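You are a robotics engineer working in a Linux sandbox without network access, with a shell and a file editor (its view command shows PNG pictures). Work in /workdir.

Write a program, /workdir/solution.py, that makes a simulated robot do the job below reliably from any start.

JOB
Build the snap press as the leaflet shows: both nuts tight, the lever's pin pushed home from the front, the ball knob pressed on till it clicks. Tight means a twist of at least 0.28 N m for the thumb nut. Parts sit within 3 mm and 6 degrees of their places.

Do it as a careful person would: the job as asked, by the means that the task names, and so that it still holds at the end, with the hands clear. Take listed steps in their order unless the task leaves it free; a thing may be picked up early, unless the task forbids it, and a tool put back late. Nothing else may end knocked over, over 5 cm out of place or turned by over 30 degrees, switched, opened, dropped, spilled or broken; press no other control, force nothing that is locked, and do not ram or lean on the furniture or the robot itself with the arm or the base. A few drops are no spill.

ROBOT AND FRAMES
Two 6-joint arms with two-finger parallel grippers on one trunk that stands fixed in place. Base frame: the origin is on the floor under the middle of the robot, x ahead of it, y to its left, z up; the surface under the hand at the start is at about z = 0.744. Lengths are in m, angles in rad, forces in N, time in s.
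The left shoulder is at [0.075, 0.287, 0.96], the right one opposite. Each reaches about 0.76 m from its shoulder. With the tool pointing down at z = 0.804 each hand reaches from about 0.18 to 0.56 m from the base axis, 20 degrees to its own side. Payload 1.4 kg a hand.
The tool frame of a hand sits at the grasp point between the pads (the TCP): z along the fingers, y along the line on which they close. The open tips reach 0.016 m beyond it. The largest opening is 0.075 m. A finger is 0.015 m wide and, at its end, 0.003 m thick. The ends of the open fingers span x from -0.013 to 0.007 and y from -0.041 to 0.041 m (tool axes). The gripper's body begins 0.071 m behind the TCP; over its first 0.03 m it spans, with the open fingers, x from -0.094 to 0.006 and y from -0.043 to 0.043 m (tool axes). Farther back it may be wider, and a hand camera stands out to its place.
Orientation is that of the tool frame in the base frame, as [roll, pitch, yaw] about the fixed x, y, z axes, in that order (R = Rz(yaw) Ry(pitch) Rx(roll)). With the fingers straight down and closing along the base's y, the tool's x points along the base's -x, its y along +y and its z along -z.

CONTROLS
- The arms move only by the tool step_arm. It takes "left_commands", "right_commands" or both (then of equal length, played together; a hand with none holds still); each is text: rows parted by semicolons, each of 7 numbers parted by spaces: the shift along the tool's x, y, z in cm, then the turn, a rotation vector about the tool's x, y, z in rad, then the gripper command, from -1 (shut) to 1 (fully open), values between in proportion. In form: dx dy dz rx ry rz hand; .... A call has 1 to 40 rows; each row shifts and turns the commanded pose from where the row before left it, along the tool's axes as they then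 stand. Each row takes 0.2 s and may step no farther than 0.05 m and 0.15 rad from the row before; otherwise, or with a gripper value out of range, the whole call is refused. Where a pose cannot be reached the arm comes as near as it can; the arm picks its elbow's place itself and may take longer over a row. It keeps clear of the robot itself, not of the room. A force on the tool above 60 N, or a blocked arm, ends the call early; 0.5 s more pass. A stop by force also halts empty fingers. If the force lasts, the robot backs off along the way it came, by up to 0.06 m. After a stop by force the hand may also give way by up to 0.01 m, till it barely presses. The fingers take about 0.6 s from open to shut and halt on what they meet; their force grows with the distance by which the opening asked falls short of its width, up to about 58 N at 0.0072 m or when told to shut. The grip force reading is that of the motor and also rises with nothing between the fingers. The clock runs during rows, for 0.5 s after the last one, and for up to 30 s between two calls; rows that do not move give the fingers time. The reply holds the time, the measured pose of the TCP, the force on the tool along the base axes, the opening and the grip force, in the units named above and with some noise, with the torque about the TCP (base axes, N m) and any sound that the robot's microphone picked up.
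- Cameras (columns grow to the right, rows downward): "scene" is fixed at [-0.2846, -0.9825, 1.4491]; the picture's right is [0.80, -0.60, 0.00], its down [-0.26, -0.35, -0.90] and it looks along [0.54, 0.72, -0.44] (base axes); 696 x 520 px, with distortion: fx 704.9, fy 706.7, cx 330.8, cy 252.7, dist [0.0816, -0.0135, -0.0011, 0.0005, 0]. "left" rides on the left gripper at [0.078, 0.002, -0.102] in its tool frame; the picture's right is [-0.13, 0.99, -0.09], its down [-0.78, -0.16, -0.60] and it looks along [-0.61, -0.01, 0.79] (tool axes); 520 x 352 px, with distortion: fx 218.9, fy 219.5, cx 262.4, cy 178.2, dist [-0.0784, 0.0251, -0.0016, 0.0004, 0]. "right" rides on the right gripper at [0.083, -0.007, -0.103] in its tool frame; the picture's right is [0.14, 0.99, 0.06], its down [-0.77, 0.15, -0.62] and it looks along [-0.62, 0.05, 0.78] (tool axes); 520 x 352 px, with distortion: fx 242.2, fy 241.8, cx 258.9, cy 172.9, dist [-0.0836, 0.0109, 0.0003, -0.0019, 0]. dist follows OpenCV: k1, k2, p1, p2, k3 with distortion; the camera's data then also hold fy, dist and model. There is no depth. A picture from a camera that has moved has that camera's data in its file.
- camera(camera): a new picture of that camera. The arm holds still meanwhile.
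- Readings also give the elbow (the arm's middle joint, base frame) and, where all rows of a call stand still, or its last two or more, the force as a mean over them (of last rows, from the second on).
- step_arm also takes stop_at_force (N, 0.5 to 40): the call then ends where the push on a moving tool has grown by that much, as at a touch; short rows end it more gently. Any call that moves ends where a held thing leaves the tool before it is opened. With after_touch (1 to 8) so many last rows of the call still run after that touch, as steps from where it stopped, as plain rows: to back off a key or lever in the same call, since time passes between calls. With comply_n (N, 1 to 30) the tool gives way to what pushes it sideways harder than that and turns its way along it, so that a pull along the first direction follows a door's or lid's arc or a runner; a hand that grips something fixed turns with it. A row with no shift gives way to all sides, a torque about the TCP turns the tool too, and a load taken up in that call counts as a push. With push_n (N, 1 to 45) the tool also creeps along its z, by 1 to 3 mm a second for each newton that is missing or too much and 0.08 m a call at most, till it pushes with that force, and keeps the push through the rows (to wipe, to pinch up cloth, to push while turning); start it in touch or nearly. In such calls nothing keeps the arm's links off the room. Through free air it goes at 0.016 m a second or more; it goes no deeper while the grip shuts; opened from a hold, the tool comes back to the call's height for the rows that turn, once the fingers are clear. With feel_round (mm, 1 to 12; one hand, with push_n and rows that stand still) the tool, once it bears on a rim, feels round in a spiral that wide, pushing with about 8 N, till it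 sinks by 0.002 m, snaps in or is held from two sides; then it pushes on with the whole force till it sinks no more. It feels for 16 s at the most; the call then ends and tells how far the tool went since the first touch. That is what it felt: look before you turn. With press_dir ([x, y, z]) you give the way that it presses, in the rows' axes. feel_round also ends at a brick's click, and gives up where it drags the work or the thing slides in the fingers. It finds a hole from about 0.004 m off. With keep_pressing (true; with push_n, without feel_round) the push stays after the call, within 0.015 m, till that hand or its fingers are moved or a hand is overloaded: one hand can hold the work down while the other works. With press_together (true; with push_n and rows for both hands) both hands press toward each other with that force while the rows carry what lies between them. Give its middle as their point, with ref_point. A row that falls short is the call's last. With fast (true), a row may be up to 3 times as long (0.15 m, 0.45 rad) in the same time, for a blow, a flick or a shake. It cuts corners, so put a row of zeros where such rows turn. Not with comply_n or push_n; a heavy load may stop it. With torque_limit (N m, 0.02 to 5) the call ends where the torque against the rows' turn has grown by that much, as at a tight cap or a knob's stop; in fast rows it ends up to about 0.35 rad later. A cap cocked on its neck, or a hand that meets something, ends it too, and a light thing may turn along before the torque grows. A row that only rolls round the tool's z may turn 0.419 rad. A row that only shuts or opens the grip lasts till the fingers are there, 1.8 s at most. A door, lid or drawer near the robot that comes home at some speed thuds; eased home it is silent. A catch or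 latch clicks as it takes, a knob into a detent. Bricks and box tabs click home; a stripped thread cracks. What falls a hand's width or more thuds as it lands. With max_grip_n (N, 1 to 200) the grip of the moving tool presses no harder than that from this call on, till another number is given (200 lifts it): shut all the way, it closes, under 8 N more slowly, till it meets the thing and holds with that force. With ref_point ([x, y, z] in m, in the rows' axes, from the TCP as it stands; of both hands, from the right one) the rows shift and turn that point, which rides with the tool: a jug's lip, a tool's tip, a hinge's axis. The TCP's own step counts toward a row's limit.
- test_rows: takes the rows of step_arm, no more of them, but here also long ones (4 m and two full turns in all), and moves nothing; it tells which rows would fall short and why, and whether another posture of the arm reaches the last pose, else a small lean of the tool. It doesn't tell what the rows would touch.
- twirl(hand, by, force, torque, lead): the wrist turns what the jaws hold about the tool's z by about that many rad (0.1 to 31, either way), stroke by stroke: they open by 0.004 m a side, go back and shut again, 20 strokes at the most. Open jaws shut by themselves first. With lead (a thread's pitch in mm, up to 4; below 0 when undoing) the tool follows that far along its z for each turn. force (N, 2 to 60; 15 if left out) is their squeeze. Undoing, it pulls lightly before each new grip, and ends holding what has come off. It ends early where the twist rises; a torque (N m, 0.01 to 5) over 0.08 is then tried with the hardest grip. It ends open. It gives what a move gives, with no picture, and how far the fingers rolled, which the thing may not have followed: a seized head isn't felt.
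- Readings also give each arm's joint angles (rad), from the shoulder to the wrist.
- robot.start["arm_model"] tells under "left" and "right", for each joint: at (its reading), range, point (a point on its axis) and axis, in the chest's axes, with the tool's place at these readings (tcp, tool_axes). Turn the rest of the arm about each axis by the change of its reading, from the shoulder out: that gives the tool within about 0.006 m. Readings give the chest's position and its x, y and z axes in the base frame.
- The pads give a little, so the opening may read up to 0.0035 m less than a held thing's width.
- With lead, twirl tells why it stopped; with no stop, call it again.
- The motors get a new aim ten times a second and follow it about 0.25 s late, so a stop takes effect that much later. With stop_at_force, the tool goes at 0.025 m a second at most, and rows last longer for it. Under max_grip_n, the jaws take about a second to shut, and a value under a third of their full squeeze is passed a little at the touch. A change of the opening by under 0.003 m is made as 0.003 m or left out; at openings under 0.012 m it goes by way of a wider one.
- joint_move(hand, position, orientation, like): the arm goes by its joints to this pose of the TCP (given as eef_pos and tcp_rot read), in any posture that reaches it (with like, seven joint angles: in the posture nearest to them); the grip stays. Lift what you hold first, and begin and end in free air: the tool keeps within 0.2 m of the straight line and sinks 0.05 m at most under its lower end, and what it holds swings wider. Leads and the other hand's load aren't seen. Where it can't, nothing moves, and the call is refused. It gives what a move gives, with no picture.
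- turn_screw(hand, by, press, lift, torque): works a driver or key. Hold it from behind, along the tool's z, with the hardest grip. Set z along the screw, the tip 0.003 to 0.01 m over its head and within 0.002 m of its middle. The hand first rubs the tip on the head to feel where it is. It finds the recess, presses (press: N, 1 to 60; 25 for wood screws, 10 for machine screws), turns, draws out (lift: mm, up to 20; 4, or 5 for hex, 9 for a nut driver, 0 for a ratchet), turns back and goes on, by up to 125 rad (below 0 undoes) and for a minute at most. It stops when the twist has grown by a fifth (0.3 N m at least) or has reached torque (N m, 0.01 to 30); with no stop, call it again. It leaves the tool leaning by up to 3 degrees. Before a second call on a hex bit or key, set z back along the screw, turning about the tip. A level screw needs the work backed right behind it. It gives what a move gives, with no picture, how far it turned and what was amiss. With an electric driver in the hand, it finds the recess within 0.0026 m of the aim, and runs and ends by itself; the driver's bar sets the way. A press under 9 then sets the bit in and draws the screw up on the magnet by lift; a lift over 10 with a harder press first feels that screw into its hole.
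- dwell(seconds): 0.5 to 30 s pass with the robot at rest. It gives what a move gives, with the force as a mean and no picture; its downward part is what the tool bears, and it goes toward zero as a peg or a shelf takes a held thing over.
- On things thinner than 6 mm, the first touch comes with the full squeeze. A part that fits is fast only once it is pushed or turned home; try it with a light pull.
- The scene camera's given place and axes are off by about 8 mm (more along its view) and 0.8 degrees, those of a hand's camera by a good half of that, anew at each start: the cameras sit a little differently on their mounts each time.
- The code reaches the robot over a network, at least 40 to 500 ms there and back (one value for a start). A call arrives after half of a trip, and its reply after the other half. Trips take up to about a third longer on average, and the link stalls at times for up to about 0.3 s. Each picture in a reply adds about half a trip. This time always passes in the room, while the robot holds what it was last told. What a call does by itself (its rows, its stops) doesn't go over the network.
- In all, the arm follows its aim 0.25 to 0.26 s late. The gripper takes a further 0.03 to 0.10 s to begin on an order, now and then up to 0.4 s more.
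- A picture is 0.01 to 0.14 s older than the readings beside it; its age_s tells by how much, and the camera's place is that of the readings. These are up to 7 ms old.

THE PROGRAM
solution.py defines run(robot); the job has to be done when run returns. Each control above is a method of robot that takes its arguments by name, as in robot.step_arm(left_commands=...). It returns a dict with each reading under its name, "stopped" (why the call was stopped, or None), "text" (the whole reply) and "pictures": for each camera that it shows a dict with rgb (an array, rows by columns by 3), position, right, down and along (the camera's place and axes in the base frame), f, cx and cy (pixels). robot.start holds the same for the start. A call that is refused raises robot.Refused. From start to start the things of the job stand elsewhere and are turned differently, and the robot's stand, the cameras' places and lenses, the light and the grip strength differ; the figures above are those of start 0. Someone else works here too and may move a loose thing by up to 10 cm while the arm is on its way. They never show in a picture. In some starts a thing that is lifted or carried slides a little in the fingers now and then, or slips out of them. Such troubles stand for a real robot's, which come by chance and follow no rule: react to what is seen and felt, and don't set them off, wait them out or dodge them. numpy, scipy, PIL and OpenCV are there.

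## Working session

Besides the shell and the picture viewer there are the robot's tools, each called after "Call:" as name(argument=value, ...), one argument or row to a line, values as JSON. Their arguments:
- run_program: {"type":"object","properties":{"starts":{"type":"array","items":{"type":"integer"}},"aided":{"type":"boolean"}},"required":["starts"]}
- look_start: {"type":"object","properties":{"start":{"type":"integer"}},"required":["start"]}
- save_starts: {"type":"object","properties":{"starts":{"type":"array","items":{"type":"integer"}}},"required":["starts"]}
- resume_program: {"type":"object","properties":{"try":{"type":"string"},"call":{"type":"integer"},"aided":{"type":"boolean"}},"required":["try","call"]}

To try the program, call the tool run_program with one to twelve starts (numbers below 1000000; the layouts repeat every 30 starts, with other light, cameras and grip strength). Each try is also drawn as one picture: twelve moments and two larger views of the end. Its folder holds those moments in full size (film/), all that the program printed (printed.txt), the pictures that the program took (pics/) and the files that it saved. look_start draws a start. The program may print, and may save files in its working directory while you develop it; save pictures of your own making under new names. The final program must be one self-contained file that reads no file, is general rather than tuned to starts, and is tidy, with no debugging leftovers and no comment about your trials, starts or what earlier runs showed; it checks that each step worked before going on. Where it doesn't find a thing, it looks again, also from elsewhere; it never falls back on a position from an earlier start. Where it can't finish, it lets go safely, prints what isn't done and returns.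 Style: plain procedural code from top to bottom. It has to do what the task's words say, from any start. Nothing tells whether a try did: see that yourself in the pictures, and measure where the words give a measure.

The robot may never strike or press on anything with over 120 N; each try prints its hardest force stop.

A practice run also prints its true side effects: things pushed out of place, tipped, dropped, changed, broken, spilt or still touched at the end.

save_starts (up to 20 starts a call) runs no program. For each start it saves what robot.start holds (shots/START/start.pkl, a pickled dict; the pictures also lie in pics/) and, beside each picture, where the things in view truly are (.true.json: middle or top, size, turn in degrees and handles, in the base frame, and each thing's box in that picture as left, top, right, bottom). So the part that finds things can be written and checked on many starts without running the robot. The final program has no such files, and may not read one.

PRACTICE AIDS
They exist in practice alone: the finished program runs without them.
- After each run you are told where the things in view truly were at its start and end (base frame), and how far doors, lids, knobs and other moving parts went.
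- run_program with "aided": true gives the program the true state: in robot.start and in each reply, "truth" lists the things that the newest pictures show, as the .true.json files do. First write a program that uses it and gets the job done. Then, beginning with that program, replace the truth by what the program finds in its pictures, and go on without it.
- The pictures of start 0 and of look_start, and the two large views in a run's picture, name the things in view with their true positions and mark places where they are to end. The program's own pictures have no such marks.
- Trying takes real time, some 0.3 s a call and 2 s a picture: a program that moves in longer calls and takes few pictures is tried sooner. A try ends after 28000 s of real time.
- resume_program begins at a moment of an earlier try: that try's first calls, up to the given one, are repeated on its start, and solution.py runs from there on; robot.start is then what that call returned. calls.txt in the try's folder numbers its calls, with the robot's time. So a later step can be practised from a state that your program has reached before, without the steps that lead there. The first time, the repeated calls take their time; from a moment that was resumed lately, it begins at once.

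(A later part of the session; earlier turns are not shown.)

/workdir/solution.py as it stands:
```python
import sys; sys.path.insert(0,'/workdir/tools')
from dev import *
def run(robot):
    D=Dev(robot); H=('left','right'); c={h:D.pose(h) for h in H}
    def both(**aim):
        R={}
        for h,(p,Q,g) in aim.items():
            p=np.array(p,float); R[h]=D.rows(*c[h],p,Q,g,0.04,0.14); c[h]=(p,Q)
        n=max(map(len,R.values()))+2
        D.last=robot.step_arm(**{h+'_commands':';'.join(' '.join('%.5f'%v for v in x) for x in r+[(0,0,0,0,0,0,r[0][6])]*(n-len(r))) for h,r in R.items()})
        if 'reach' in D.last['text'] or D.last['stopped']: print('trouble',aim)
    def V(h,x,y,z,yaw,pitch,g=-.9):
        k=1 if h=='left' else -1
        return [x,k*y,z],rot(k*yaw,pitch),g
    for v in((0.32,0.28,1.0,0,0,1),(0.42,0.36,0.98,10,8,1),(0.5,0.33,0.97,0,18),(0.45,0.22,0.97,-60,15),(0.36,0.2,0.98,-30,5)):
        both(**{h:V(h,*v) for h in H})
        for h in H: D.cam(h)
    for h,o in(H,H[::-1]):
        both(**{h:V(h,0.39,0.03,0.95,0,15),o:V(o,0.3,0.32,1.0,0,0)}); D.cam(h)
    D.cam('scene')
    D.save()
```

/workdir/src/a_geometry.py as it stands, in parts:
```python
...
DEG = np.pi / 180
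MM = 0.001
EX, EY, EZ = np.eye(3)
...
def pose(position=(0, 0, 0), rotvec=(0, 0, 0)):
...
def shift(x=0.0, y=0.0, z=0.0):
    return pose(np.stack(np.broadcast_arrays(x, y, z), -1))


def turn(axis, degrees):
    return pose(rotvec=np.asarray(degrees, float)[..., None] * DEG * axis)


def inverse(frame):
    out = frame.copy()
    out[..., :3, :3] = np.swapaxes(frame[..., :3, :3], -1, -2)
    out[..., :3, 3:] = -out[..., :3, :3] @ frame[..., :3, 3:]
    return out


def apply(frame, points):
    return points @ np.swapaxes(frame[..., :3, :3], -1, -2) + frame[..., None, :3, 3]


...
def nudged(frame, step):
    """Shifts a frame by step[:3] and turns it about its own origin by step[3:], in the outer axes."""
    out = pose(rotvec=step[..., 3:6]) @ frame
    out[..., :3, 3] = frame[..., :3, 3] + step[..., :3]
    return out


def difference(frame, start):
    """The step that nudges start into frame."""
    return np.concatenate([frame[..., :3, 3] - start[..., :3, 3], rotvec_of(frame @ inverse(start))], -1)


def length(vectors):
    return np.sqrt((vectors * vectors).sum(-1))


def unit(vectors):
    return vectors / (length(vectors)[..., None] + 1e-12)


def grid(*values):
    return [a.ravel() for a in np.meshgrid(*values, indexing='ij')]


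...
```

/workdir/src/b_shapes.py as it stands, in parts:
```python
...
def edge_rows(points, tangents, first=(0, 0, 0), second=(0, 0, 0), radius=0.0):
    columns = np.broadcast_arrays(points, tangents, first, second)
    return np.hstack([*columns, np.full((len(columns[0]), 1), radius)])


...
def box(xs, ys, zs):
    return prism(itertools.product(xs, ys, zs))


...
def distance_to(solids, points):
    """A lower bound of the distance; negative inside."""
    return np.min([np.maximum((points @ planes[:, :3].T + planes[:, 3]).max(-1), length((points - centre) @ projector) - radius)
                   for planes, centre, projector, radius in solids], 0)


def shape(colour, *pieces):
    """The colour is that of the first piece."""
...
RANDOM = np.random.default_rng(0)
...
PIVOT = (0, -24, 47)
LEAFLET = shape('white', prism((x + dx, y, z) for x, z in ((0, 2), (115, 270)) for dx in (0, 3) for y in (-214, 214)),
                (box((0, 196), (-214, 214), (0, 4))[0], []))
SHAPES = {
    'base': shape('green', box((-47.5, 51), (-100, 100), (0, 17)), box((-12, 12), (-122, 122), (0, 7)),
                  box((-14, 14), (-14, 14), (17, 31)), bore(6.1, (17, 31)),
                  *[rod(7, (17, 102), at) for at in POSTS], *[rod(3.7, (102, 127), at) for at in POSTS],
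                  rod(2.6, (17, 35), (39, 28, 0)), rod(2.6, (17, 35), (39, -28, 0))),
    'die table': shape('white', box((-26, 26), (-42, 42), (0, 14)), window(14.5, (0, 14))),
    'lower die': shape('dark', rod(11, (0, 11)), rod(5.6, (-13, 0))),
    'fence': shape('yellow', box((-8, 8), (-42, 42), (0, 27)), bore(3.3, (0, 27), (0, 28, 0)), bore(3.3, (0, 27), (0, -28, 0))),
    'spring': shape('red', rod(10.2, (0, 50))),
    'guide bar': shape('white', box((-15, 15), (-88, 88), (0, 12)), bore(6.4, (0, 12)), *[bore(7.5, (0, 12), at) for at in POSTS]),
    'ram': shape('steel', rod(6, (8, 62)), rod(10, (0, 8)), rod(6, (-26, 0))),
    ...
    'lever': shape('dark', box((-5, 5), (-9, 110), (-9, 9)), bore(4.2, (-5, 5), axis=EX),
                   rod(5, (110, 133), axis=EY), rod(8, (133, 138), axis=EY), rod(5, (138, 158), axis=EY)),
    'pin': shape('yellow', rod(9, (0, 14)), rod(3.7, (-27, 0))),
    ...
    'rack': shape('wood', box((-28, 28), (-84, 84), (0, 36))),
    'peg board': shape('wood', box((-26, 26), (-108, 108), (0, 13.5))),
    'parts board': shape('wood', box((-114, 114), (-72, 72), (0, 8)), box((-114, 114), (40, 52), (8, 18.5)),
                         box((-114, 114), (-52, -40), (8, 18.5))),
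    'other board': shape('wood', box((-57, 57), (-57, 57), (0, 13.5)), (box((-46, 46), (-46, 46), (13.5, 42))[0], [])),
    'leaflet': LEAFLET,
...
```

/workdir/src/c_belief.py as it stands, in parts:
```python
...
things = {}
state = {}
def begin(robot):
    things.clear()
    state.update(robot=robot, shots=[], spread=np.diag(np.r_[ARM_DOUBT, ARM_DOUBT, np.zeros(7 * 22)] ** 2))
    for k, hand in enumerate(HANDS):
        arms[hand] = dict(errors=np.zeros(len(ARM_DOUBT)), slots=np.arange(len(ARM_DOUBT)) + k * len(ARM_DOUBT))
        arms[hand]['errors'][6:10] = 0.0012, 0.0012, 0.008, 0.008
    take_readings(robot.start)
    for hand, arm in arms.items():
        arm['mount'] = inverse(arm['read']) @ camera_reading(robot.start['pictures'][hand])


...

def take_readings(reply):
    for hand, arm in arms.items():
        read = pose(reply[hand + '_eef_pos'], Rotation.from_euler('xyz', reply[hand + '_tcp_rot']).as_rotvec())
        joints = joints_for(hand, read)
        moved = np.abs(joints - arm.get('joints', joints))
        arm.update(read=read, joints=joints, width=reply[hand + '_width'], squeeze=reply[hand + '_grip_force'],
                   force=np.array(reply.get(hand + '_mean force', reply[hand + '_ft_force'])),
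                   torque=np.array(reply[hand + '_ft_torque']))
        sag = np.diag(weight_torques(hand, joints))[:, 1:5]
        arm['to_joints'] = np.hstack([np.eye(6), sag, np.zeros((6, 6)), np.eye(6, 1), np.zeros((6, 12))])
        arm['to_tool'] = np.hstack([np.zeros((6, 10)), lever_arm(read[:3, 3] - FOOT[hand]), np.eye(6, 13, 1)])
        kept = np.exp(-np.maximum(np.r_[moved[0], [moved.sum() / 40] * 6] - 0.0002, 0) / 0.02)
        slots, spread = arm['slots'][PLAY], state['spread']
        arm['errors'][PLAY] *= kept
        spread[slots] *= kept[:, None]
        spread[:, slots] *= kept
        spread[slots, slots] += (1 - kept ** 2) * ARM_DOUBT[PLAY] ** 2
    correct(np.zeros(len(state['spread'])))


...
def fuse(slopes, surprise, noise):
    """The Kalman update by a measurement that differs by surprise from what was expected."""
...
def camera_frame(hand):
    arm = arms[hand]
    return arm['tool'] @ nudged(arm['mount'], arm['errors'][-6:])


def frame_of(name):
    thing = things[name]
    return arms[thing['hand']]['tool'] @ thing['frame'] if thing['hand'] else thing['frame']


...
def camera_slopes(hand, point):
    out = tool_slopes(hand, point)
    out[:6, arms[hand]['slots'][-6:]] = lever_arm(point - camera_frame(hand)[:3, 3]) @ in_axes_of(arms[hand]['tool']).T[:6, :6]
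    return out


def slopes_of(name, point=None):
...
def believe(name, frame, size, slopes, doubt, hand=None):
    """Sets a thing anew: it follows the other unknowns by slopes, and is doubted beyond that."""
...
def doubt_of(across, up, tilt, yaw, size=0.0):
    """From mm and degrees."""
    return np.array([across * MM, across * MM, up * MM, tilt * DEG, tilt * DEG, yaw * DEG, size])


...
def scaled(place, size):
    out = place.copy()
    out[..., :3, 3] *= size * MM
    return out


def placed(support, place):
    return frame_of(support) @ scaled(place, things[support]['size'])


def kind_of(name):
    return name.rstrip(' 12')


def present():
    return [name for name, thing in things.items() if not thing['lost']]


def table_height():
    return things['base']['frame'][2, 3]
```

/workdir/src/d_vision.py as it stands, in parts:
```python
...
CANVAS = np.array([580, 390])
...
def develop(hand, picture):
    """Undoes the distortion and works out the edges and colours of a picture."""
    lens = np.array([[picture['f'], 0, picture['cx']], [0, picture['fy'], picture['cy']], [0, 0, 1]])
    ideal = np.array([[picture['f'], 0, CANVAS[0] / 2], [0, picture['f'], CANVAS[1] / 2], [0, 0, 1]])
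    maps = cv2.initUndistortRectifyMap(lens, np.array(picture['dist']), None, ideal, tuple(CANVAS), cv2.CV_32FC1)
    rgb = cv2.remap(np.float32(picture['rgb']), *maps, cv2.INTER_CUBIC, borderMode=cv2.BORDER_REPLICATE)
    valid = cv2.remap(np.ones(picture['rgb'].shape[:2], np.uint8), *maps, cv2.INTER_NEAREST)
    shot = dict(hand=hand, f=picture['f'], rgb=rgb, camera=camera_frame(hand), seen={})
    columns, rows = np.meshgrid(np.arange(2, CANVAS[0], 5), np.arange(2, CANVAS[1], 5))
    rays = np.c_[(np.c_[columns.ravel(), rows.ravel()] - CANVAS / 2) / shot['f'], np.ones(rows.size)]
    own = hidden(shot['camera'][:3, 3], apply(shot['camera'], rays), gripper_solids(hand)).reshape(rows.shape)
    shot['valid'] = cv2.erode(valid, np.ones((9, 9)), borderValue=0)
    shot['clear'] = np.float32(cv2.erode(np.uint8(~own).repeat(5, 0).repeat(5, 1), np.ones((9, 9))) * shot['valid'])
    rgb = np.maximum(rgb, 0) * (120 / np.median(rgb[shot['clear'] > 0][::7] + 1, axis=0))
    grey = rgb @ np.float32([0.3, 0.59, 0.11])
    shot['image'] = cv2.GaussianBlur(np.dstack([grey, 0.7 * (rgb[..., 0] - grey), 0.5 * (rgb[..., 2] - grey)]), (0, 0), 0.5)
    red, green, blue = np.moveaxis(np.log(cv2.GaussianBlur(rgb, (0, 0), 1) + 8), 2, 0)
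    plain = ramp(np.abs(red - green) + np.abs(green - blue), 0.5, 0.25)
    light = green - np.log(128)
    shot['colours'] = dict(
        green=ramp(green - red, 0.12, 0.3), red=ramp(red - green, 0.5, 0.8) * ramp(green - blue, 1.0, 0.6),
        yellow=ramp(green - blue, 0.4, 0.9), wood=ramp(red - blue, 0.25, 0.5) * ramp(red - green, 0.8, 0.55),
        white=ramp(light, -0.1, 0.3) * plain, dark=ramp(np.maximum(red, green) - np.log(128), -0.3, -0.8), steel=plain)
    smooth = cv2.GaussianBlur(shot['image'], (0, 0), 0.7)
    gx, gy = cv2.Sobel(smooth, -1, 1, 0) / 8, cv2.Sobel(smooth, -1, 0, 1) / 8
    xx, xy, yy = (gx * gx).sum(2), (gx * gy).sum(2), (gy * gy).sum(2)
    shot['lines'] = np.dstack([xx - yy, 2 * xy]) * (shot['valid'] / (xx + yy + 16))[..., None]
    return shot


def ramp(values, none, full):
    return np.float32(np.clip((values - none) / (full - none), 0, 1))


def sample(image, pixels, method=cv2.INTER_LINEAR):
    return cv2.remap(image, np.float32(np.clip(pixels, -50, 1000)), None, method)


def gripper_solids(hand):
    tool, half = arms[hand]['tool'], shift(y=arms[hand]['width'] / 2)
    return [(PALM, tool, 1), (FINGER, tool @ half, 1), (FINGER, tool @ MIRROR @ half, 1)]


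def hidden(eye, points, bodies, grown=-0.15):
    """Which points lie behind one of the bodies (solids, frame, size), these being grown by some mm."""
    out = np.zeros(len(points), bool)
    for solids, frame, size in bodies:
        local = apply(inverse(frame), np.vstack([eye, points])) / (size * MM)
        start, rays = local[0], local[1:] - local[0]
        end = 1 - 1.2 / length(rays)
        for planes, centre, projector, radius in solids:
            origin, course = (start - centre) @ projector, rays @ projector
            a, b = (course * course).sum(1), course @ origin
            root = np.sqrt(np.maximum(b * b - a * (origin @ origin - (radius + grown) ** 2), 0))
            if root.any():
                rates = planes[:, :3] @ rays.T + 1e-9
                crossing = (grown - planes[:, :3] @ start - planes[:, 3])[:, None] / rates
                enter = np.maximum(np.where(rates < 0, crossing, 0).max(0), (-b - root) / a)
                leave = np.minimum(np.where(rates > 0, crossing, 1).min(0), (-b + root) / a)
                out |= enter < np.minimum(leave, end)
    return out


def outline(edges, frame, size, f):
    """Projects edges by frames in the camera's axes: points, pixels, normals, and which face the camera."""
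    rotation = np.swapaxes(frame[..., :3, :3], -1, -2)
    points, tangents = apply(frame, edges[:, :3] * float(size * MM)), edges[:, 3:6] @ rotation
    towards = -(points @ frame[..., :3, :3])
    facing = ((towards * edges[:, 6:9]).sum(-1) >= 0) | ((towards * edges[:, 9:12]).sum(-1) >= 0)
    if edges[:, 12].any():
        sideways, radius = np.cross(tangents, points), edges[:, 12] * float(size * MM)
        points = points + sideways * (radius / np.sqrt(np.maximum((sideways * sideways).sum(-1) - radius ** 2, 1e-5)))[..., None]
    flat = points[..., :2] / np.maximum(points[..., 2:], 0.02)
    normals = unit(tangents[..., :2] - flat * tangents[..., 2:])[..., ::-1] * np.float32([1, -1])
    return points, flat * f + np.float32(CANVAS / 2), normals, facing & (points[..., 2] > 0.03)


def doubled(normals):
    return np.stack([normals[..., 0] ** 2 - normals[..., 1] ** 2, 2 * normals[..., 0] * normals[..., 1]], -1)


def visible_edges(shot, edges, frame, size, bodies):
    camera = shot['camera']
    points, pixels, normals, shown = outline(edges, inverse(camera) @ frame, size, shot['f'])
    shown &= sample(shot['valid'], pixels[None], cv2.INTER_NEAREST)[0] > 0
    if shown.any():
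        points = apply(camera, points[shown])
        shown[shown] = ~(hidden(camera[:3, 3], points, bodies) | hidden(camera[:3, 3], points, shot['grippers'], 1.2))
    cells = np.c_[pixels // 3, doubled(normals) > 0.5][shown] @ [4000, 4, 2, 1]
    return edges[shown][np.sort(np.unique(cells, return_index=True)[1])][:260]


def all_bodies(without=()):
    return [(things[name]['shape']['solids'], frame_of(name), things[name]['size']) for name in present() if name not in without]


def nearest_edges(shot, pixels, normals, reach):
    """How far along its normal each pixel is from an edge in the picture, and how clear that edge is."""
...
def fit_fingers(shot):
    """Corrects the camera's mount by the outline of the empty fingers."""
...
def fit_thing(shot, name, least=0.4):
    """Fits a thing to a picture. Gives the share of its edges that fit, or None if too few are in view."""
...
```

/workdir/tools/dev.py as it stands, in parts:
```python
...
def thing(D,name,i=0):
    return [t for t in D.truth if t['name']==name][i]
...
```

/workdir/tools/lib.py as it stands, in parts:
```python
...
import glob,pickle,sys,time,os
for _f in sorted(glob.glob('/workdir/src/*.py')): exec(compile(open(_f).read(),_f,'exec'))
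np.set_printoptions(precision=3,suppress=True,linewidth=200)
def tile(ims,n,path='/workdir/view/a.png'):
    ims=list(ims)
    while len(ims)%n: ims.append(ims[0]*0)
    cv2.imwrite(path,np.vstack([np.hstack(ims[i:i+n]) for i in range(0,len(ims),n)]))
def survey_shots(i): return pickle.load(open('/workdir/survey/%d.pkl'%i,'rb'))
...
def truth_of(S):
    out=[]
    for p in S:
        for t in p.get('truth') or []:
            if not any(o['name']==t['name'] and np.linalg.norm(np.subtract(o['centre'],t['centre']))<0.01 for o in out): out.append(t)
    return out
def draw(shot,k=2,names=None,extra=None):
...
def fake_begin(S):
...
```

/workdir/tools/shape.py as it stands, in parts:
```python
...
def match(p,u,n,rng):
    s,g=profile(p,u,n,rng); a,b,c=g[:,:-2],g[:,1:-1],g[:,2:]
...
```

```bash
cd /workdir; sed -i 's/^FINGER_RIM = .*/FINGER_RIM = np.array([(6.5, 0, 16), (6.5, 2.7, 16), (6.5, 5.3, 2), (6.5, 6.9, -8), (6.5, 10.4, -18), (6.5, 15.5, -30)])/' src/b_shapes.py
python - <<'E'
import re
f='/workdir/src/d_vision.py'; s=open(f).read()
s=s.replace('''def hidden(eye, points, bodies, grown=-0.15):
    """Which points lie behind one of the bodies (solids, frame, size), these being grown by some mm."""
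    out = np.zeros(len(points), bool)''','''def depth_behind(eye, points, bodies, grown=-0.15):
    """How far points lie behind the first of the bodies (solids, frame, size), these being grown by some mm."""
    free = np.ones(len(points))''')
s=s.replace("        end = 1 - 1.2 / length(rays)\n","")
s=s.replace('''                out |= enter < np.minimum(leave, end)
    return out''','''                free = np.where(enter < np.minimum(leave, free), enter, free)
    return (1 - free) * length(points - eye)''')
s=s.replace('''        points = apply(camera, points[shown])
        shown[shown] = ~(hidden(camera[:3, 3], points, bodies) | hidden(camera[:3, 3], points, shot['grippers'], 1.2))''','''        sight = camera[:3, 3], apply(camera, points[shown])
        shown[shown] = np.maximum(depth_behind(*sight, bodies), depth_behind(*sight, shot['grippers'], 1.2)) < 1.2 * MM''')
a=s.index("    columns, rows = np.meshgrid"); b=s.index("    rgb = np.maximum(rgb, 0)")
s=s[:a]+'''    shot['valid'] = cv2.erode(valid, np.ones((9, 9)), borderValue=0)
    shot['clear'] = cv2.erode(np.uint8(depth_map(shot, gripper_solids(hand)) > 0.5), np.ones((9, 9))) * shot['valid']
'''+s[b:]
s=s.replace('''def outline(edges, frame, size, f):''','''def depth_map(shot, bodies):
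    columns, rows = np.meshgrid(np.arange(2, CANVAS[0], 5), np.arange(2, CANVAS[1], 5))
    rays = np.c_[(np.c_[columns.ravel(), rows.ravel()] - CANVAS / 2) / shot['f'], np.ones(rows.size)]
    depth = 1 - depth_behind(shot['camera'][:3, 3], apply(shot['camera'], rays), bodies, 1) / length(rays)
    return np.float32(depth).reshape(rows.shape).repeat(5, 0).repeat(5, 1)


def outline(edges, frame, size, f):''')
s=s.replace("edges[:, :3] * float(size * MM)","edges[:, :3] * size[..., None]").replace("edges[:, 12] * float(size * MM)","edges[:, 12] * size")
s=s.replace("    rotation = np.swapaxes(frame[..., :3, :3], -1, -2)\n","    rotation, size = np.swapaxes(frame[..., :3, :3], -1, -2), np.float32(size * MM)[..., None]\n")
open(f,'w').write(s)
E
cat > src/e_search.py <<'E'
# ---------------------------------------------------------------- finding things

# How each kind may rest on the table (mm), and by how much its height, tilt and size may differ from that.
LYING = turn(EX, 90)
RESTS = {
    'base': ([pose()], (0.012, 3, 3, 0)),
    'leaflet': ([pose()], (0, 0, 0, 0.04)),
    'rack': ([pose()], (0.002, 0, 0, 0)),
    'peg board': ([pose()], (0.002, 0, 0, 0)),
    'parts board': ([pose()], (0.002, 0, 0, 0.05)),
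    'other board': ([pose()], (0.002, 0, 0, 0.05)),
    'die table': ([shift(z=2)], (0.004, 3, 3, 0)),
    'fence': ([pose(), shift(z=8) @ turn(EY, 90)], (0.002, 1, 1, 0)),
    'guide bar': ([shift(z=18), pose()], (0.003, 2, 1, 0)),
    'head': ([shift(z=9), shift(z=18) @ turn(EY, 90), shift(z=18) @ turn(EY, -90)], (0.008, 7, 4, 0)),
    'lever': ([shift(z=27), shift(z=23) @ turn(EY, 90), shift(z=6) @ turn(EY, 90)], (0.003, 3, 2, 0)),
    'knob': ([pose()], (0.002, 0, 0, 0)),
    'lower die': ([shift(z=9) @ turn(EX, 68), shift(z=11) @ turn(EX, 180)], (0.003, 8, 0, 0)),
    'spring': ([pose(), shift(z=10) @ LYING], (0.004, 2, 2, 0)),
    'nut': ([pose(), shift(z=13) @ LYING], (0.004, 2, 2, 0)),
    'ram': ([shift(z=10) @ turn(EX, 94)], (0.003, 5, 0, 0)),
    'pin': ([shift(z=9) @ LYING], (0.003, 6, 0, 0)),
}


def prepare_search(shot):
    """Marks what the known things hide and which edges they account for."""
    shot['depth'] = depth_map(shot, all_bodies() + shot['grippers']) * shot['clear']
    known = np.zeros(CANVAS[::-1], np.uint8)
    for name in present():
        frame, size = inverse(shot['camera']) @ frame_of(name), things[name]['size']
        _, pixels, _, facing = outline(things[name]['shape']['edges'], frame, size, shot['f'])
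        known[tuple(np.clip(pixels[facing].round(), 0, CANVAS - 1).astype(int).T[::-1])] = 1
    shot['new lines'] = shot['lines'] * (1 - np.float32(0.7) * cv2.dilate(known, np.ones((5, 5))))[..., None]


def likeness(kind, shots, frames, sizes, blur=None, count=60):
    """How well a kind, set at each of the frames, agrees with the pictures in colour and (given a blur) in edges."""
    form, frames = SHAPES[kind], np.float32(frames)
    inside, edges = np.float32(form['inside'][:count // 6] * MM), np.float32(form['edges'][:count])
    colour, colour_count, lines, line_count = 0, 0.5 * len(inside), 0, 0.4 * len(edges)
    for shot in shots:
        seen_as = np.float32(inverse(shot['camera'])) @ frames
        points = apply(seen_as, inside)
        pixels = points[..., :2] / np.maximum(points[..., 2:], 0.02) * shot['f'] + np.float32(CANVAS / 2)
        depth = sample(shot['depth'], pixels, cv2.INTER_NEAREST)
        shown = points[..., 2] < depth + 0.015
        if not shown.any():
            continue
        colour += (sample(shot['colours'][form['colour']], pixels) * shown * np.where(depth < 0.99, 0.6, 1)).sum(1)
        colour_count += shown.sum(1)
        if blur:
            points, pixels, normals, shown = outline(edges, seen_as, sizes, shot['f'])
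            shown &= points[..., 2] < sample(shot['depth'], pixels, cv2.INTER_NEAREST) + 0.015
            lines += ((sample(cv2.GaussianBlur(shot['new lines'], (0, 0), blur), pixels) * doubled(normals)).sum(2) * shown).sum(1)
            line_count += shown.sum(1)
    return (0.25 + 0.75 * colour / colour_count) * (lines / line_count if blur else 1) + np.zeros(len(frames))


def best_apart(merit, cells, count):
    order = np.argsort(-merit)
    keys = np.floor(cells[order]) @ 1000.0 ** np.arange(cells.shape[1])
    return order[np.sort(np.unique(keys, return_index=True)[1])[:count]]


def search(kind, shots, low, high, level, size, yaws=range(0, 360, 12)):
    """The frame, size and likeness of the best match of a kind within a rectangle of the table."""
    rests, (rise, roll, pitch, growth) = RESTS[kind]
    middle = pose(SHAPES[kind]['inside'].mean(0) * MM)
    rests = scaled(np.array(rests), size) @ middle
    rests[:, :2, 3] = 0
    spots = shift(*RANDOM.uniform(low, high, (int(np.prod(np.subtract(high, low)) * 25000) + 200, 2)).T, level)
    merit = likeness(kind, shots, spots @ turn(EZ, RANDOM.choice(yaws, len(spots))) @ rests[0] @ inverse(middle), size)
    spots = spots[best_apart(merit, spots[:, :2, 3] / 0.007, 3000 // len(yaws))]
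    spot, yaw = grid(range(len(spots)), yaws)
    frames = spots[spot] @ turn(EZ, yaw) @ rests[np.maximum(RANDOM.integers(-1, len(rests), len(spot)), 0)]
    sizes, kept = np.full(len(frames), size), 0
    swing = min(0.008 / (length(SHAPES[kind]['high'] - SHAPES[kind]['low']) * MM / 2), 0.2)
    for blur, spread, count in ((3.5, 0.6, 40), (2.8, 0.7, 25), (2, 0.6, 16), (1.5, 0.45, 10), (1.2, 0.3, 6), (0.9, 0.2, 4), (0.7, 0.1, 1)):
        noise = RANDOM.normal(size=(len(frames), 7)) * [0.008, 0.008, rise, roll * DEG, pitch * DEG, swing, growth] * spread
        noise[:kept] = 0
        frames = nudged(frames, noise[:, :6] * [1, 1, 1, 0, 0, 1]) @ pose(rotvec=noise[:, 3:6] * [1, 1, 0])
        frames[kept::10] = nudged(frames[kept::10], np.r_[np.zeros(5), np.pi * (len(yaws) > 20)])
        sizes = np.clip(sizes + noise[:, 6], size - 3 * growth, size + 3 * growth)
        merit = likeness(kind, shots, frames @ inverse(middle), sizes, blur, int(60 + 90 * (blur < 2.5)))
        best = best_apart(merit, np.c_[frames[:, :2, 3] / 0.006 / blur, frames[:, :2, 1] * 3, frames[:, 2, 0] + 0.5], count)
        frames, sizes, kept = np.tile(frames[best], (800 // count, 1, 1)), np.tile(sizes[best], 800 // count), len(best)
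    return frames[0] @ inverse(middle), sizes[0], merit.max()


def find(name, shots, low, high, least=0.12, **options):
    """Looks for a thing in a rectangle of the table, given from the middle of the base."""
    base, kind = things['base'], kind_of(name)
    if name in things:
        things[name]['lost'] = True
    for shot in shots:
        prepare_search(shot)
    middle = base['frame'][:2, 3]
    rise, roll, pitch, growth = RESTS[kind][1]
    frame, size, merit = search(kind, shots, middle + low, middle + high, table_height(), 1.0 if growth else base['size'], **options)
    if merit > least:
        slopes = slopes_of('base', frame[:3, 3])
        slopes[6] *= not growth
        believe(name, frame, size, slopes, doubt_of(3, 2, 0.3 * roll + 0.5, 2, growth / 2))
    return merit


def find_base(hand, shots):
    """Finds the base while the arm's errors are still unknown, and takes their first measure from it."""
    found = []
    for shot in shots:
        shot['depth'], shot['new lines'] = np.float32(shot['clear']), shot['lines']
        found.append(search('base', [shot], (0.3, -0.2), (0.62, 0.32), 0.74, 0.97, yaws=(-9, -3, 3, 9)) + (shot,))
    frame, size, merit, shot = max(found, key=lambda entry: entry[2])
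    if merit < 0.15:
        return False
    seen_as = inverse(shot['camera']) @ frame
    if 'base' not in things:
        believe('base', shift(*frame[:2, 3], 0.74), size, np.zeros((7, len(state['spread']))), doubt_of(50, 8, 0, 6, 0.03))
    take_readings(shot['readings'])
    frame = camera_frame(hand) @ scaled(seen_as, things['base']['size'] / size / MM)
    slopes = slopes_of('base') - camera_slopes(hand, frame[:3, 3])
    slopes[:3] -= np.outer(frame[:3, 3] - camera_frame(hand)[:3, 3], slopes[6])
    fuse(slopes[:6], difference(frame, frame_of('base')), doubt_of(3, 3, 1.5, 1.5)[:6])
    return (fit_thing(shot, 'base') or 0) > 0.4, merit


E
sed -i "s/camera=camera_frame(hand), seen={})/camera=camera_frame(hand), readings=state['readings'], seen={})/" src/d_vision.py
sed -i "s/^def take_readings(reply):/&\n    state['readings'] = reply/" src/c_belief.py
cat > tools/d1.py <<'E'
from lib import *
TN={'die table':'die table','fence':'edge fence','guide bar':'guide bar','head':'press head','lever':'press lever','knob':'ball knob','rack':'pin rack','peg board':'peg board','parts board':'parts board','leaflet':'leaflet','spring':'return spring','nut':'thumb nut','lower die':'lower die','pin':'pivot pin','ram':'ram'}
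def err(n,T):
    sh=things[n]['shape']; c=apply(frame_of(n),((sh['low']+sh['high'])/2*MM*things[n]['size'])[None])[0]
    if kind_of(n)=='leaflet': c=placed(n,shift(98,0,135))[:3,3]
    d=[c-t['centre'] for t in T if t['name']==TN.get(kind_of(n))]
    return min(d,key=length)*1000 if d else np.zeros(3)*np.nan
def refit(shots,names=None):
    for s in shots:
        take_readings(s['readings'])
        for n in names or present(): fit_thing(s,n)
def detect(i):
    S=survey_shots(i); fake_begin(S); shots=[]
    for p in S[:12]:
        take_readings(p['state']); s=develop(p['name'],p); fit_fingers(s); s['camera']=camera_frame(p['name']); shots.append(s)
    M={}
    for k,h in enumerate(HANDS): M[h]=find_base(h,[shots[8+k],shots[10+k]])
    order=[shots[j] for j in(10,11,8,9,6,7,0,1,2,3,4,5)]
    refit(order); L=shots[0::2]; R=shots[1::2]
    for n,sh,lo,hi,o in(('leaflet 1',shots[2:6]+shots[8:],(0.06,-0.12),(0.18,0.06),dict(yaws=(-6,-2,2,6))),('leaflet 2',R,(0.0,-0.8),(0.2,-0.5),dict(yaws=(-6,-2,2,6))),
        ('peg board',R,(-0.18,-0.42),(0.05,-0.15),{}),('rack',R,(-0.08,-0.42),(0.15,-0.15),{}),('parts board',L,(-0.15,0.12),(0.1,0.42),{}),('other board',R,(-0.18,-0.65),(0.08,-0.38),{}),(None,)*5,
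        ('head',L,(-0.2,-0.1),(0.35,0.55),{}),('guide bar',L,(-0.2,0),(0.35,0.55),{}),('lever',L,(-0.2,0),(0.35,0.55),{}),('die table',L,(-0.2,-0.1),(0.35,0.55),{}),('fence',R,(-0.2,-0.6),(0.35,0),{}),('knob',R,(-0.2,-0.45),(0.35,0),{})):
        if n is None: refit(order); continue
        M[n]=find(n,sh,lo,hi,least=0,**o)
    refit(order)
    return S,shots,M
if __name__=='__main__':
    for i in eval(sys.argv[1]):
        t0=time.time(); S,shots,M=detect(i); T=truth_of(S)
        print(i,'%.0fs'%(time.time()-t0),'s%.3f'%(things['base']['size']-max([t for t in T if t['name']=='guide bar'][0]['size'])/.176),' '.join('%s%.2f'%(h[0],M[h][1]*M[h][0]) for h in HANDS),' '.join('%s %.2f/%.0f'%(n[:3]+n[-1],M[n],length(err(n,T)-err('rack',T))) for n in present() if n in M),flush=True)
        tile([draw(shots[j],1.2) for j in(0,4,10,1,5,11)],3,'/workdir/view/d%d.png'%i)
        pickle.dump((arms,things,state['spread']),open('/workdir/survey/w%d.pkl'%i,'wb'))
E
cd tools; export OMP_NUM_THREADS=1; python d1.py "[13,1]"
```

```text
13 11s s-0.000 l0.22 r0.22 lea1 0.46/nan lea2 0.39/nan pegd 0.29/8 rack 0.33/0 pard 0.20/8 othd 0.23/nan head 0.36/5 guir 0.26/297 levr 0.18/27 diee 0.22/527 fene 0.46/2 knob 0.68/1
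1 11s s-0.009 l0.18 r0.17 lea1 0.29/nan lea2 0.24/nan pegd 0.24/8 rack 0.34/0 pard 0.17/6 othd 0.22/nan head 0.20/4 guir 0.27/380 levr 0.18/7 diee 0.22/549 fene 0.27/3 knob 0.66/2
```

View /workdir/view/d13.png

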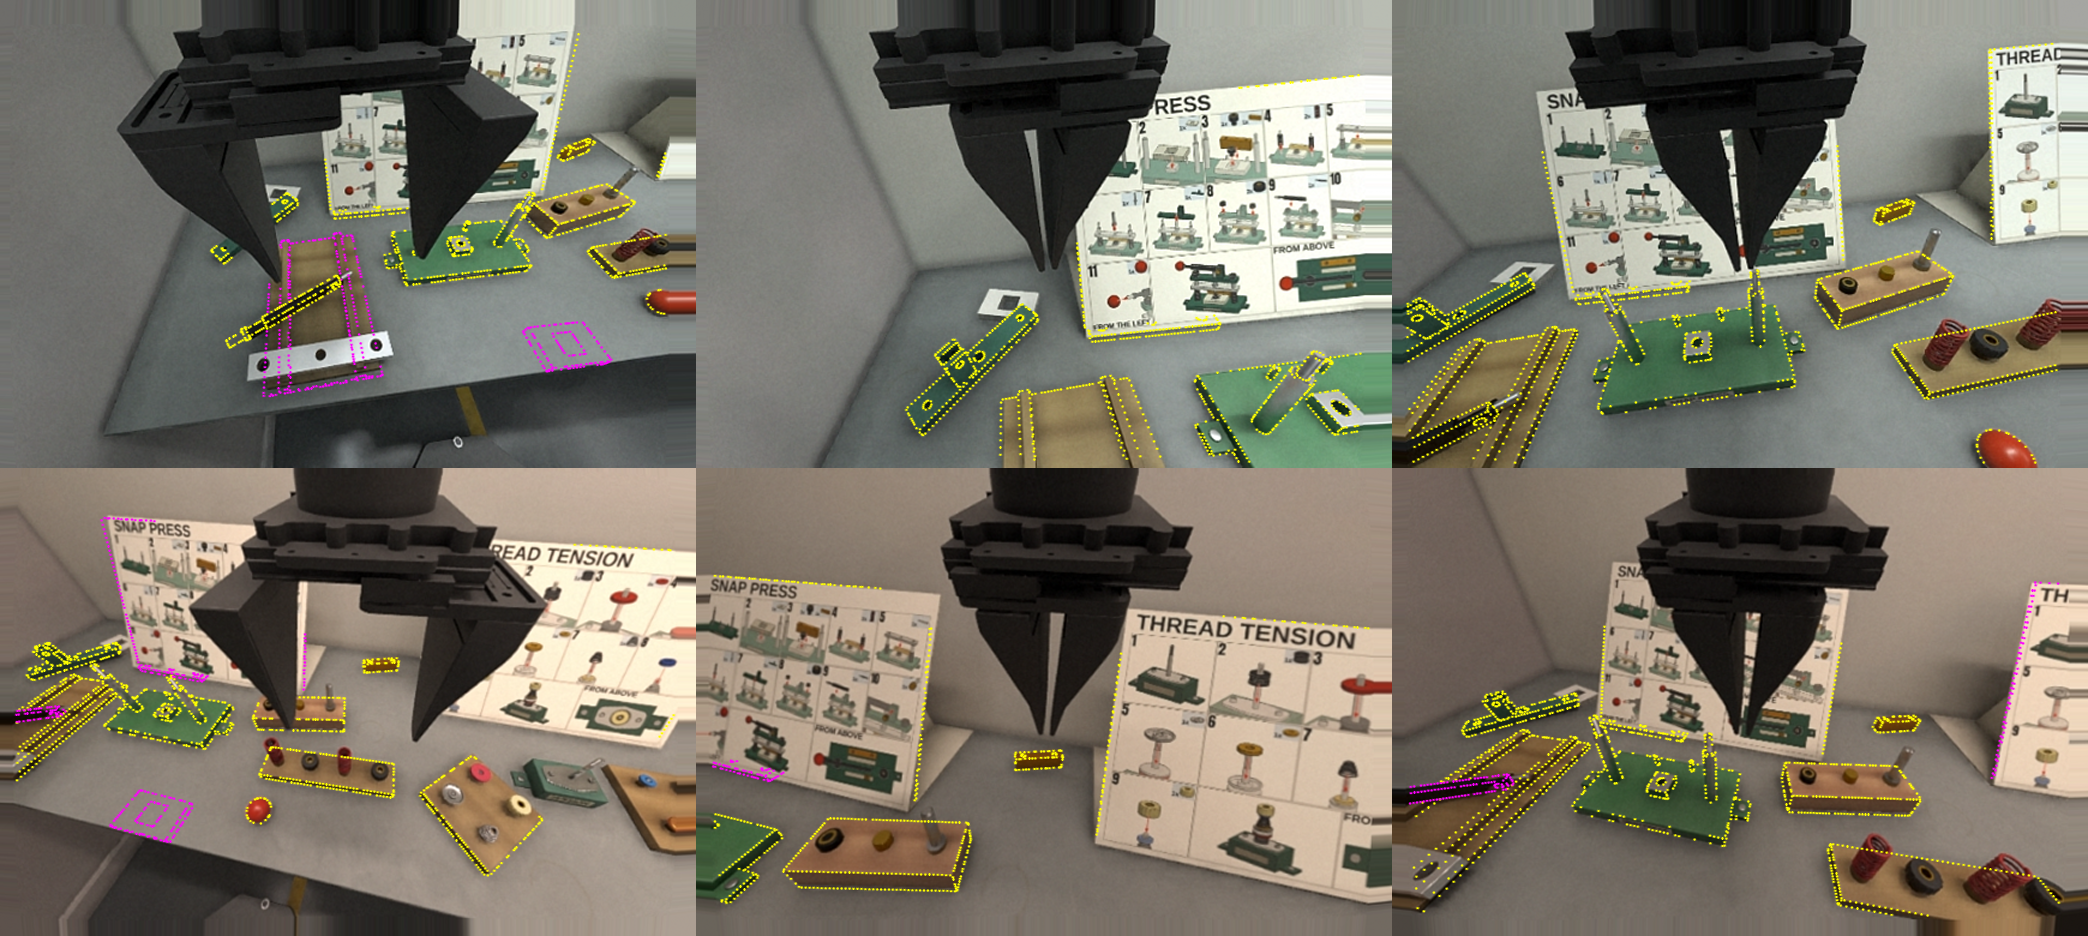

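```bash
cd /workdir
cat > tools/f3.py <<'E'
from d1 import *
from scipy.optimize import least_squares
def board(v):
    L,W,h,a,b,H=v; o=[]
    def ln(p,q,n=10): p,q=np.array([p,q],float); o.append(edge_rows(p+np.outer((np.arange(n)+.5)/n,q-p),unit(q-p)))
    for s in(-1,1):
        for y,z in((W,0),(W,h),(a,h),(a,H),(b,H),(b,h)): ln((-L,s*y,z),(L,s*y,z))
        for z in(0,h): ln((s*L,-W,z),(s*L,W,z))
    return np.vstack(o),box((-L,L),(-W,W),(0,h))[0]+box((-L,L),(a,b),(h,H))[0]+box((-L,L),(-b,-a),(h,H))[0]
def leaf(v):
    W,D,H,z0=v; o=[]
    def ln(p,q,n=20): p,q=np.array([p,q],float); o.append(edge_rows(p+np.outer((np.arange(n)+.5)/n,q-p),unit(q-p)))
    ln((0,-W,z0),(0,W,z0)); ln((D,-W,H),(D,W,H)); ln((0,W,z0),(D,W,H)); ln((0,-W,z0),(D,-W,H)); return np.vstack(o),[]
for i in (5,7,11,19,22):
    S,shots,M=detect(i); T=truth_of(S)
    for n in('guide bar','die table'): things[n]['lost']=True
    for n,fn,v in(('parts board',board,[114,72,10,42,53,18.5]),('leaflet 1',leaf,[214,115,270,2]),('leaflet 2',leaf,[214,115,270,2])):
        F=frame_of(n); x=np.r_[F[:2,3]*1000,np.arctan2(F[1,0],F[0,0])/DEG,np.array(v)*things[n]['size']]
        fr=lambda x:shift(x[0]*MM,x[1]*MM,table_height())@turn(EZ,x[2])
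        for reach in(5,3,2,1.5):
            e,so=fn(x[3:]); D=[]
            for s in shots:
                P,u,nn,ok=outline(e,inverse(s['camera'])@fr(x),1,s['f']); ok&=(sample(s['clear'],u[None],0)[0]>0)&(depth_behind(s['camera'][:3,3],apply(s['camera'],P),all_bodies([n])+[(so,fr(x),1)]+s['grippers'])<0.002)
                if ok.sum()>5 and (n[0]=='l' or s['hand']=='left'): D.append((s,ok,u[ok],nn[ok],*nearest_edges(s,u[ok],nn[ok],reach)))
            def res(x):
                e=fn(x[3:])[0]; return np.concatenate([(((outline(e[ok],inverse(s['camera'])@fr(x),1,s['f'])[1]-u)*nn).sum(1)-d)*w for s,ok,u,nn,d,w in D])
            r=least_squares(res,x,loss='cauchy',f_scale=reach/4,max_nfev=10); x=r.x
        t=[t for t in T if t['name']==n.replace(' 1','')]
        k=max(t[0]['size'])*1000/(228 if n[0]=='p' else 428) if t else x[3]/214
        print(i,n,round(k,3),(x[3:]/k).round(1),np.median(np.abs(r.fun)).round(2),(x[:2]-frame_of('base')[:2,3]*1000).round(),x[2].round(1))
E
cd tools; export OMP_NUM_THREADS=1; python f3.py
```

```text
5 parts board 1.009 [114.2  74.5   6.   43.2  52.6  15.2] 0.22 [-16. 301.] 178.2
5 leaflet 1 1.016 [214.2 149.  269.8  12. ] 0.16 [116.  -6.] -2.9
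5 leaflet 2 1.077 [214.  106.8 257.    0.7] 0.35 [  89. -716.] -0.5
7 parts board 1.035 [109.   65.8   7.9  38.1  46.7  17.7] 0.18 [ 11. 285.] 5.4
7 leaflet 1 1.0 [215.2 151.6 268.2   5.7] 0.2 [113.  -7.] -4.1
7 leaflet 2 0.928 [214.  114.7 285.4   4.6] 0.19 [ 109. -674.] 6.8
11 parts board 0.969 [114.3  73.5   5.8  42.9  52.4  14.8] 0.18 [-35. 303.] -13.1
11 leaflet 1 1.037 [210.7 135.9 266.5  11.2] 0.23 [102. -37.] 1.1
11 leaflet 2 1.052 [214.  114.8 270.6   2.2] 0.27 [ 136. -695.] 7.1
19 parts board 1.0 [98.4 68.3  6.  40.1 48.4 15.6] 0.2 [-30. 222.] 178.3
19 leaflet 1 1.049 [214.1 149.3 269.4   8.9] 0.19 [112.   2.] 1.2
19 leaflet 2 0.997 [214.  109.3 260.1  -6.5] 0.22 [ 156. -678.] 8.5
22 parts board 0.912 [114.7  73.5   6.6  42.8  52.3  17.6] 0.17 [ -3. 313.] -171.6
22 leaflet 1 0.988 [214.1 144.7 263.8  12.2] 0.14 [119.   1.] 0.1
22 leaflet 2 1.011 [214.  116.8 267.3  -5.1] 0.17 [ 145. -699.] 6.2
```

```bash
cd /workdir; cat > tools/ed.py <<'E'
import glob
def sub(a,b,count=1):
    hits=[f for f in sorted(glob.glob('/workdir/src/*.py')) if a in open(f).read()]
    n=sum(open(f).read().count(a) for f in hits)
    if n!=count: print('!! %d matches: %s'%(n,a[:70])); return
    for f in hits: s=open(f).read(); open(f,'w').write(s.replace(a,b))
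def func(text):
    """replaces the top-level function of the same name"""
    import re
    text=text.strip('\n')+'\n\n\n'; name=re.match(r'def (\w+)',text).group(1)
    for f in sorted(glob.glob('/workdir/src/*.py')):
        s=open(f).read(); m=re.search(r'^def %s\(.*?(?=^\S|\Z)'%name,s,re.S|re.M)
        if m: open(f,'w').write(s[:m.start()]+text+s[m.end():]); return
    print('!! no function',name)
E
cd tools; python - <<'E'
from ed import *
sub("((0, 2), (115, 270)) for dx in (0, 3)","((0, 9), (148, 269)) for dx in (0, 3)")
sub("box((0, 196), (-214, 214), (0, 4))","box((3, 196), (-214, 214), (0, 6))")
sub('''box((-114, 114), (-72, 72), (0, 8)), box((-114, 114), (40, 52), (8, 18.5)),
                         box((-114, 114), (-52, -40), (8, 18.5))),''','''box((-114, 114), (-73, 73), (0, 6)), box((-114, 114), (43, 52.5), (6, 17.5)),
                         box((-114, 114), (-52.5, -43), (6, 17.5))),''')
func('''
def shape(colour, *pieces, painted=1):
    """The first solids have the colour. Short edges, which tell the most, tend to come first."""
    solids = [solid for piece in pieces for solid in piece[0]]
    lines = [rows for piece in pieces for rows in piece[1]]
    edges = np.vstack(lines)[np.argsort(np.hstack([RANDOM.exponential(len(rows) ** 0.7, len(rows)) for rows in lines]))]
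    filled = sum(distance_to(solids, edges[:, :3] + a * edges[:, 6:9] + b * edges[:, 9:12]) < -0.05
                 for a, b in ((0.3, 0.3), (0.3, -0.3), (-0.3, 0.3)))
    edges = edges[(filled % 2 == 0) | (edges[:, 12] != 0)]
    girth = np.abs(edges[:, 12:]) * np.sqrt(np.maximum(1 - edges[:, 3:6] ** 2, 0))
    low, high = (edges[:, :3] - girth).min(0), (edges[:, :3] + girth).max(0)
    inside = low + (high - low) * (np.outer(np.arange(2000), [0.8192, 0.6710, 0.5497]) % 1)
    inside = inside[distance_to(solids[:painted], inside) < -1]
    return dict(colour=colour, solids=solids, edges=edges, low=low, high=high, inside=inside[:25], middle=inside.mean(0))
''')
sub("rod(5, (138, 158), axis=EY)),","rod(5, (138, 158), axis=EY), painted=3),")
sub("pose(SHAPES[kind]['inside'].mean(0) * MM)","pose(SHAPES[kind]['middle'] * MM)")
sub("LEAFLET = shape('white'","LEAFLET = shape('paper'")
sub("    light = green - np.log(128)\n","    light = green - np.log(cv2.medianBlur(np.uint8(np.minimum(grey * 0.7, 255)), 81) / np.float32(0.7) + 8)\n")
sub("white=ramp(light, -0.1, 0.3) * plain, dark=ramp(np.maximum(red, green) - np.log(128), -0.3, -0.8), steel=plain)","white=ramp(light, 0.05, 0.35) * plain, paper=ramp(grey, 110, 160) * plain, steel=plain,\n        dark=ramp(np.maximum(red, green) - np.log(128), -0.3, -0.8))")
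sub("def prepare_search(shot):\n    \"\"\"Marks what the known things hide and which edges they account for.\"\"\"\n","def prepare_search(shot, colour):\n    \"\"\"Marks what the known things hide, and which edges and colour they account for.\"\"\"\n    unlike = [name for name, thing in things.items() if thing['shape']['colour'] not in (colour, 'paper', ALIKE.get(colour))]\n    shot['new colour'] = shot['colours'][colour] * np.where(depth_map(shot, all_bodies(unlike)) < 0.99, np.float32(0.5), 1)\n")
sub("LYING = turn(EX, 90)\n","LYING = turn(EX, 90)\nALIKE = {'yellow': 'wood'}\n")
sub("prepare_search(shot)\n","prepare_search(shot, SHAPES[kind]['colour'])\n")
sub('''        depth = sample(shot['depth'], pixels, cv2.INTER_NEAREST)
        shown = points[..., 2] < depth + 0.015''','''        shown = points[..., 2] < sample(shot['depth'], pixels, cv2.INTER_NEAREST) + 0.015''')
sub("(sample(shot['colours'][form['colour']], pixels) * shown * np.where(depth < 0.99, 0.6, 1)).sum(1)","(sample(shot['new colour'], pixels) * shown).sum(1)")
sub("shot['depth'], shot['new lines'] = np.float32(shot['clear']), shot['lines']","shot['depth'], shot['new lines'], shot['new colour'] = np.float32(shot['clear']), shot['lines'], shot['colours']['green']")
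sub('''        frames[kept::10] = nudged(frames[kept::10], np.r_[np.zeros(5), np.pi * (len(yaws) > 20)])
''','''        frames[kept::7] = nudged(frames[kept::7], np.r_[np.zeros(5), np.pi * (len(yaws) > 20)])
        frames[kept:] = frames[kept:] @ shift(y=RANDOM.standard_cauchy(len(frames) - kept).clip(-10, 10) * 0.003 * spread)
''')
E
cat > par.sh <<'E'
#!/bin/bash
# par.sh script  : runs even and odd layouts side by side
export OMP_NUM_THREADS=1 OPENBLAS_NUM_THREADS=1; cd /workdir/tools
python $1 "range(0,30,2)" $2 > /tmp/o0 2>&1 & python $1 "range(1,30,2)" $2 > /tmp/o1 2>&1; wait; cat /tmp/o0 /tmp/o1 | sort -s -n -k1,1
E
chmod +x par.sh; sed -i "s/' '.join('%s %.2f\/%.0f'%(n\[:3\]+n\[-1\],M\[n\],length(err(n,T)-err('rack',T))) for n in present() if n in M)/' '.join('%s%.0f%s'%(n[:2],M[n]*100,'!%.0f'%e if e>(9 if n[:3] not in('lea','peg','par') else 18) and n!='leaflet 2' else '') for n in present() if n in M for e in [length(err(n,T)-err('rack',T))])/" d1.py; ./par.sh d1.py
```

```text
0 12s s-0.004 l0.16 r0.19 le40 le31 pe23 ra32 pa23 ot28 he24!9 gu31 le20 di50 fe43 kn47
1 12s s-0.006 l0.24 r0.23 le42 le37 pe24 ra31 pa17 ot22 he24 gu35 le31 di44 fe23 kn66
2 12s s-0.003 l0.23 r0.26 le38 le28 pe33 ra35 pa18 ot35 he41 gu44 le22 di47 fe46 kn63
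3 12s s-0.002 l0.21 r0.21 le35 le23 pe29 ra31 pa17 ot28 he13!48 gu30 le19!23 di49 fe36 kn67
4 12s s0.000 l0.20 r0.26 le39 le27 pe17!129 ra17 pa12 ot27 he29 gu45 le26 di43 fe38 kn70
5 11s s-0.006 l0.23 r0.22 le41 le31 pe39 ra51 pa22 ot37 he32 gu38 le26!20 di36!11 fe36 kn67
6 12s s0.004 l0.23 r0.20 le44 le40 pe24!99 ra19 pa11 ot23 he21 gu42 le23!25 di45!9 fe33 kn72
7 12s s-0.003 l0.19 r0.25 le48 le31 pe19!106 ra28 pa16 ot33 he19 gu48 le29 di44 fe22 kn44
8 12s s-0.003 l0.22 r0.25 le53 le29 pe29 ra40 pa25 ot30 he40 gu41!9 le31!9 di34!16 fe39 kn56
9 13s s-0.002 l0.25 r0.24 le43 le33 pe32 ra50 pa18 ot36 he28!9 gu51 le32 di49 fe49 kn69
10 13s s-0.004 l0.19 r0.21 le38 le40 pe23!169 ra18 pa9!31 ot31 he29 gu33 le16!89 di47 fe37 kn69
11 13s s-0.002 l0.18 r0.21 le36 le35 pe21!106 ra16 pa19 ot32 he29 gu44 le23!25 di54 fe52 kn69
12 12s s0.004 l0.24 r0.21 le32 le33 pe34 ra36 pa19 ot32 he17 gu22 le26 di42 fe46 kn69
13 12s s0.001 l0.25 r0.23 le53 le44 pe28 ra33 pa23 ot22 he34 gu28!13 le25 di46 fe44 kn65
14 12s s-0.001 l0.17 r0.18 le47 le37 pe30 ra36 pa15!41 ot29 he27 gu40 le21 di50 fe49 kn69
15 12s s-0.003 l0.23 r0.25 le27 le26 pe47 ra45 pa20 ot46 he13!36 gu29 le19!24 di35 fe47 kn58
16 12s s-0.005 l0.24 r0.24 le40 le26 pe19!97 ra21 pa16 ot26 he27!11 gu44!9 le25 di48!9 fe40 kn68
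17 12s s0.000 l0.20 r0.21 le31 le29 pe20!103 ra17 pa14 ot22 he25 gu37 le34 di37!9 fe46 kn58
18 12s s-0.001 l0.23 r0.23 le29!121 le24 pe20!236 ra14 pa12!119 ot30 he25!126 gu40!124 le26!125 di44!126 fe22!114 kn61!115
19 12s s-0.006 l0.15 r0.18 le38 le34 pe19 ra37 pa12 ot25 he25 gu33 le13!330 di45 fe29 kn64
20 12s s0.000 l0.20 r0.18 le24 le34 pe26 ra36 pa12 ot28 he19!11 gu34 le24!24 di34!12 fe40 kn49
21 12s s-0.005 l0.21 r0.23 le34 le34 pe19 ra43 pa16 ot32 he24 gu45 le26 di39 fe43 kn45
22 11s s-0.003 l0.19 r0.18 le37 le25 pe16 ra25 pa17 ot24 he14 gu43!13 le24!13 di48!14 fe39 kn35
23 12s s-0.003 l0.17 r0.20 le31 le37 pe36 ra41 pa21 ot49 he28!12 gu44!11 le26!10 di49!13 fe34 kn74
24 12s s-0.003 l0.24 r0.21 le27 le40 pe28 ra49 pa13 ot30 he22!9 gu23!14 le23 di46!9 fe24 kn71
25 11s s-0.002 l0.18 r0.19 le42 le32 pe17 ra19 pa13!33 ot25 he29!15 gu41!13 le22!13 di41!15 fe17 kn60
26 12s s-0.003 l0.22 r0.21 le36 le44 pe35 ra42 pa27 ot42 he26 gu35 le33 di41 fe30 kn60
27 12s s-0.001 l0.21 r0.21 le33 le34 pe33 ra42 pa20 ot24 he22 gu22 le24 di40 fe41 kn42
28 11s s-0.005 l0.23 r0.24 le37 le33 pe28 ra41 pa17 ot27 he37!11 gu37!10 le11!221 di18!10 fe36 kn48
29 12s s0.001 l0.23 r0.19 le38 le38 pe29 ra25 pa24 ot22 he32 gu29 le28 di36 fe28 kn59
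```

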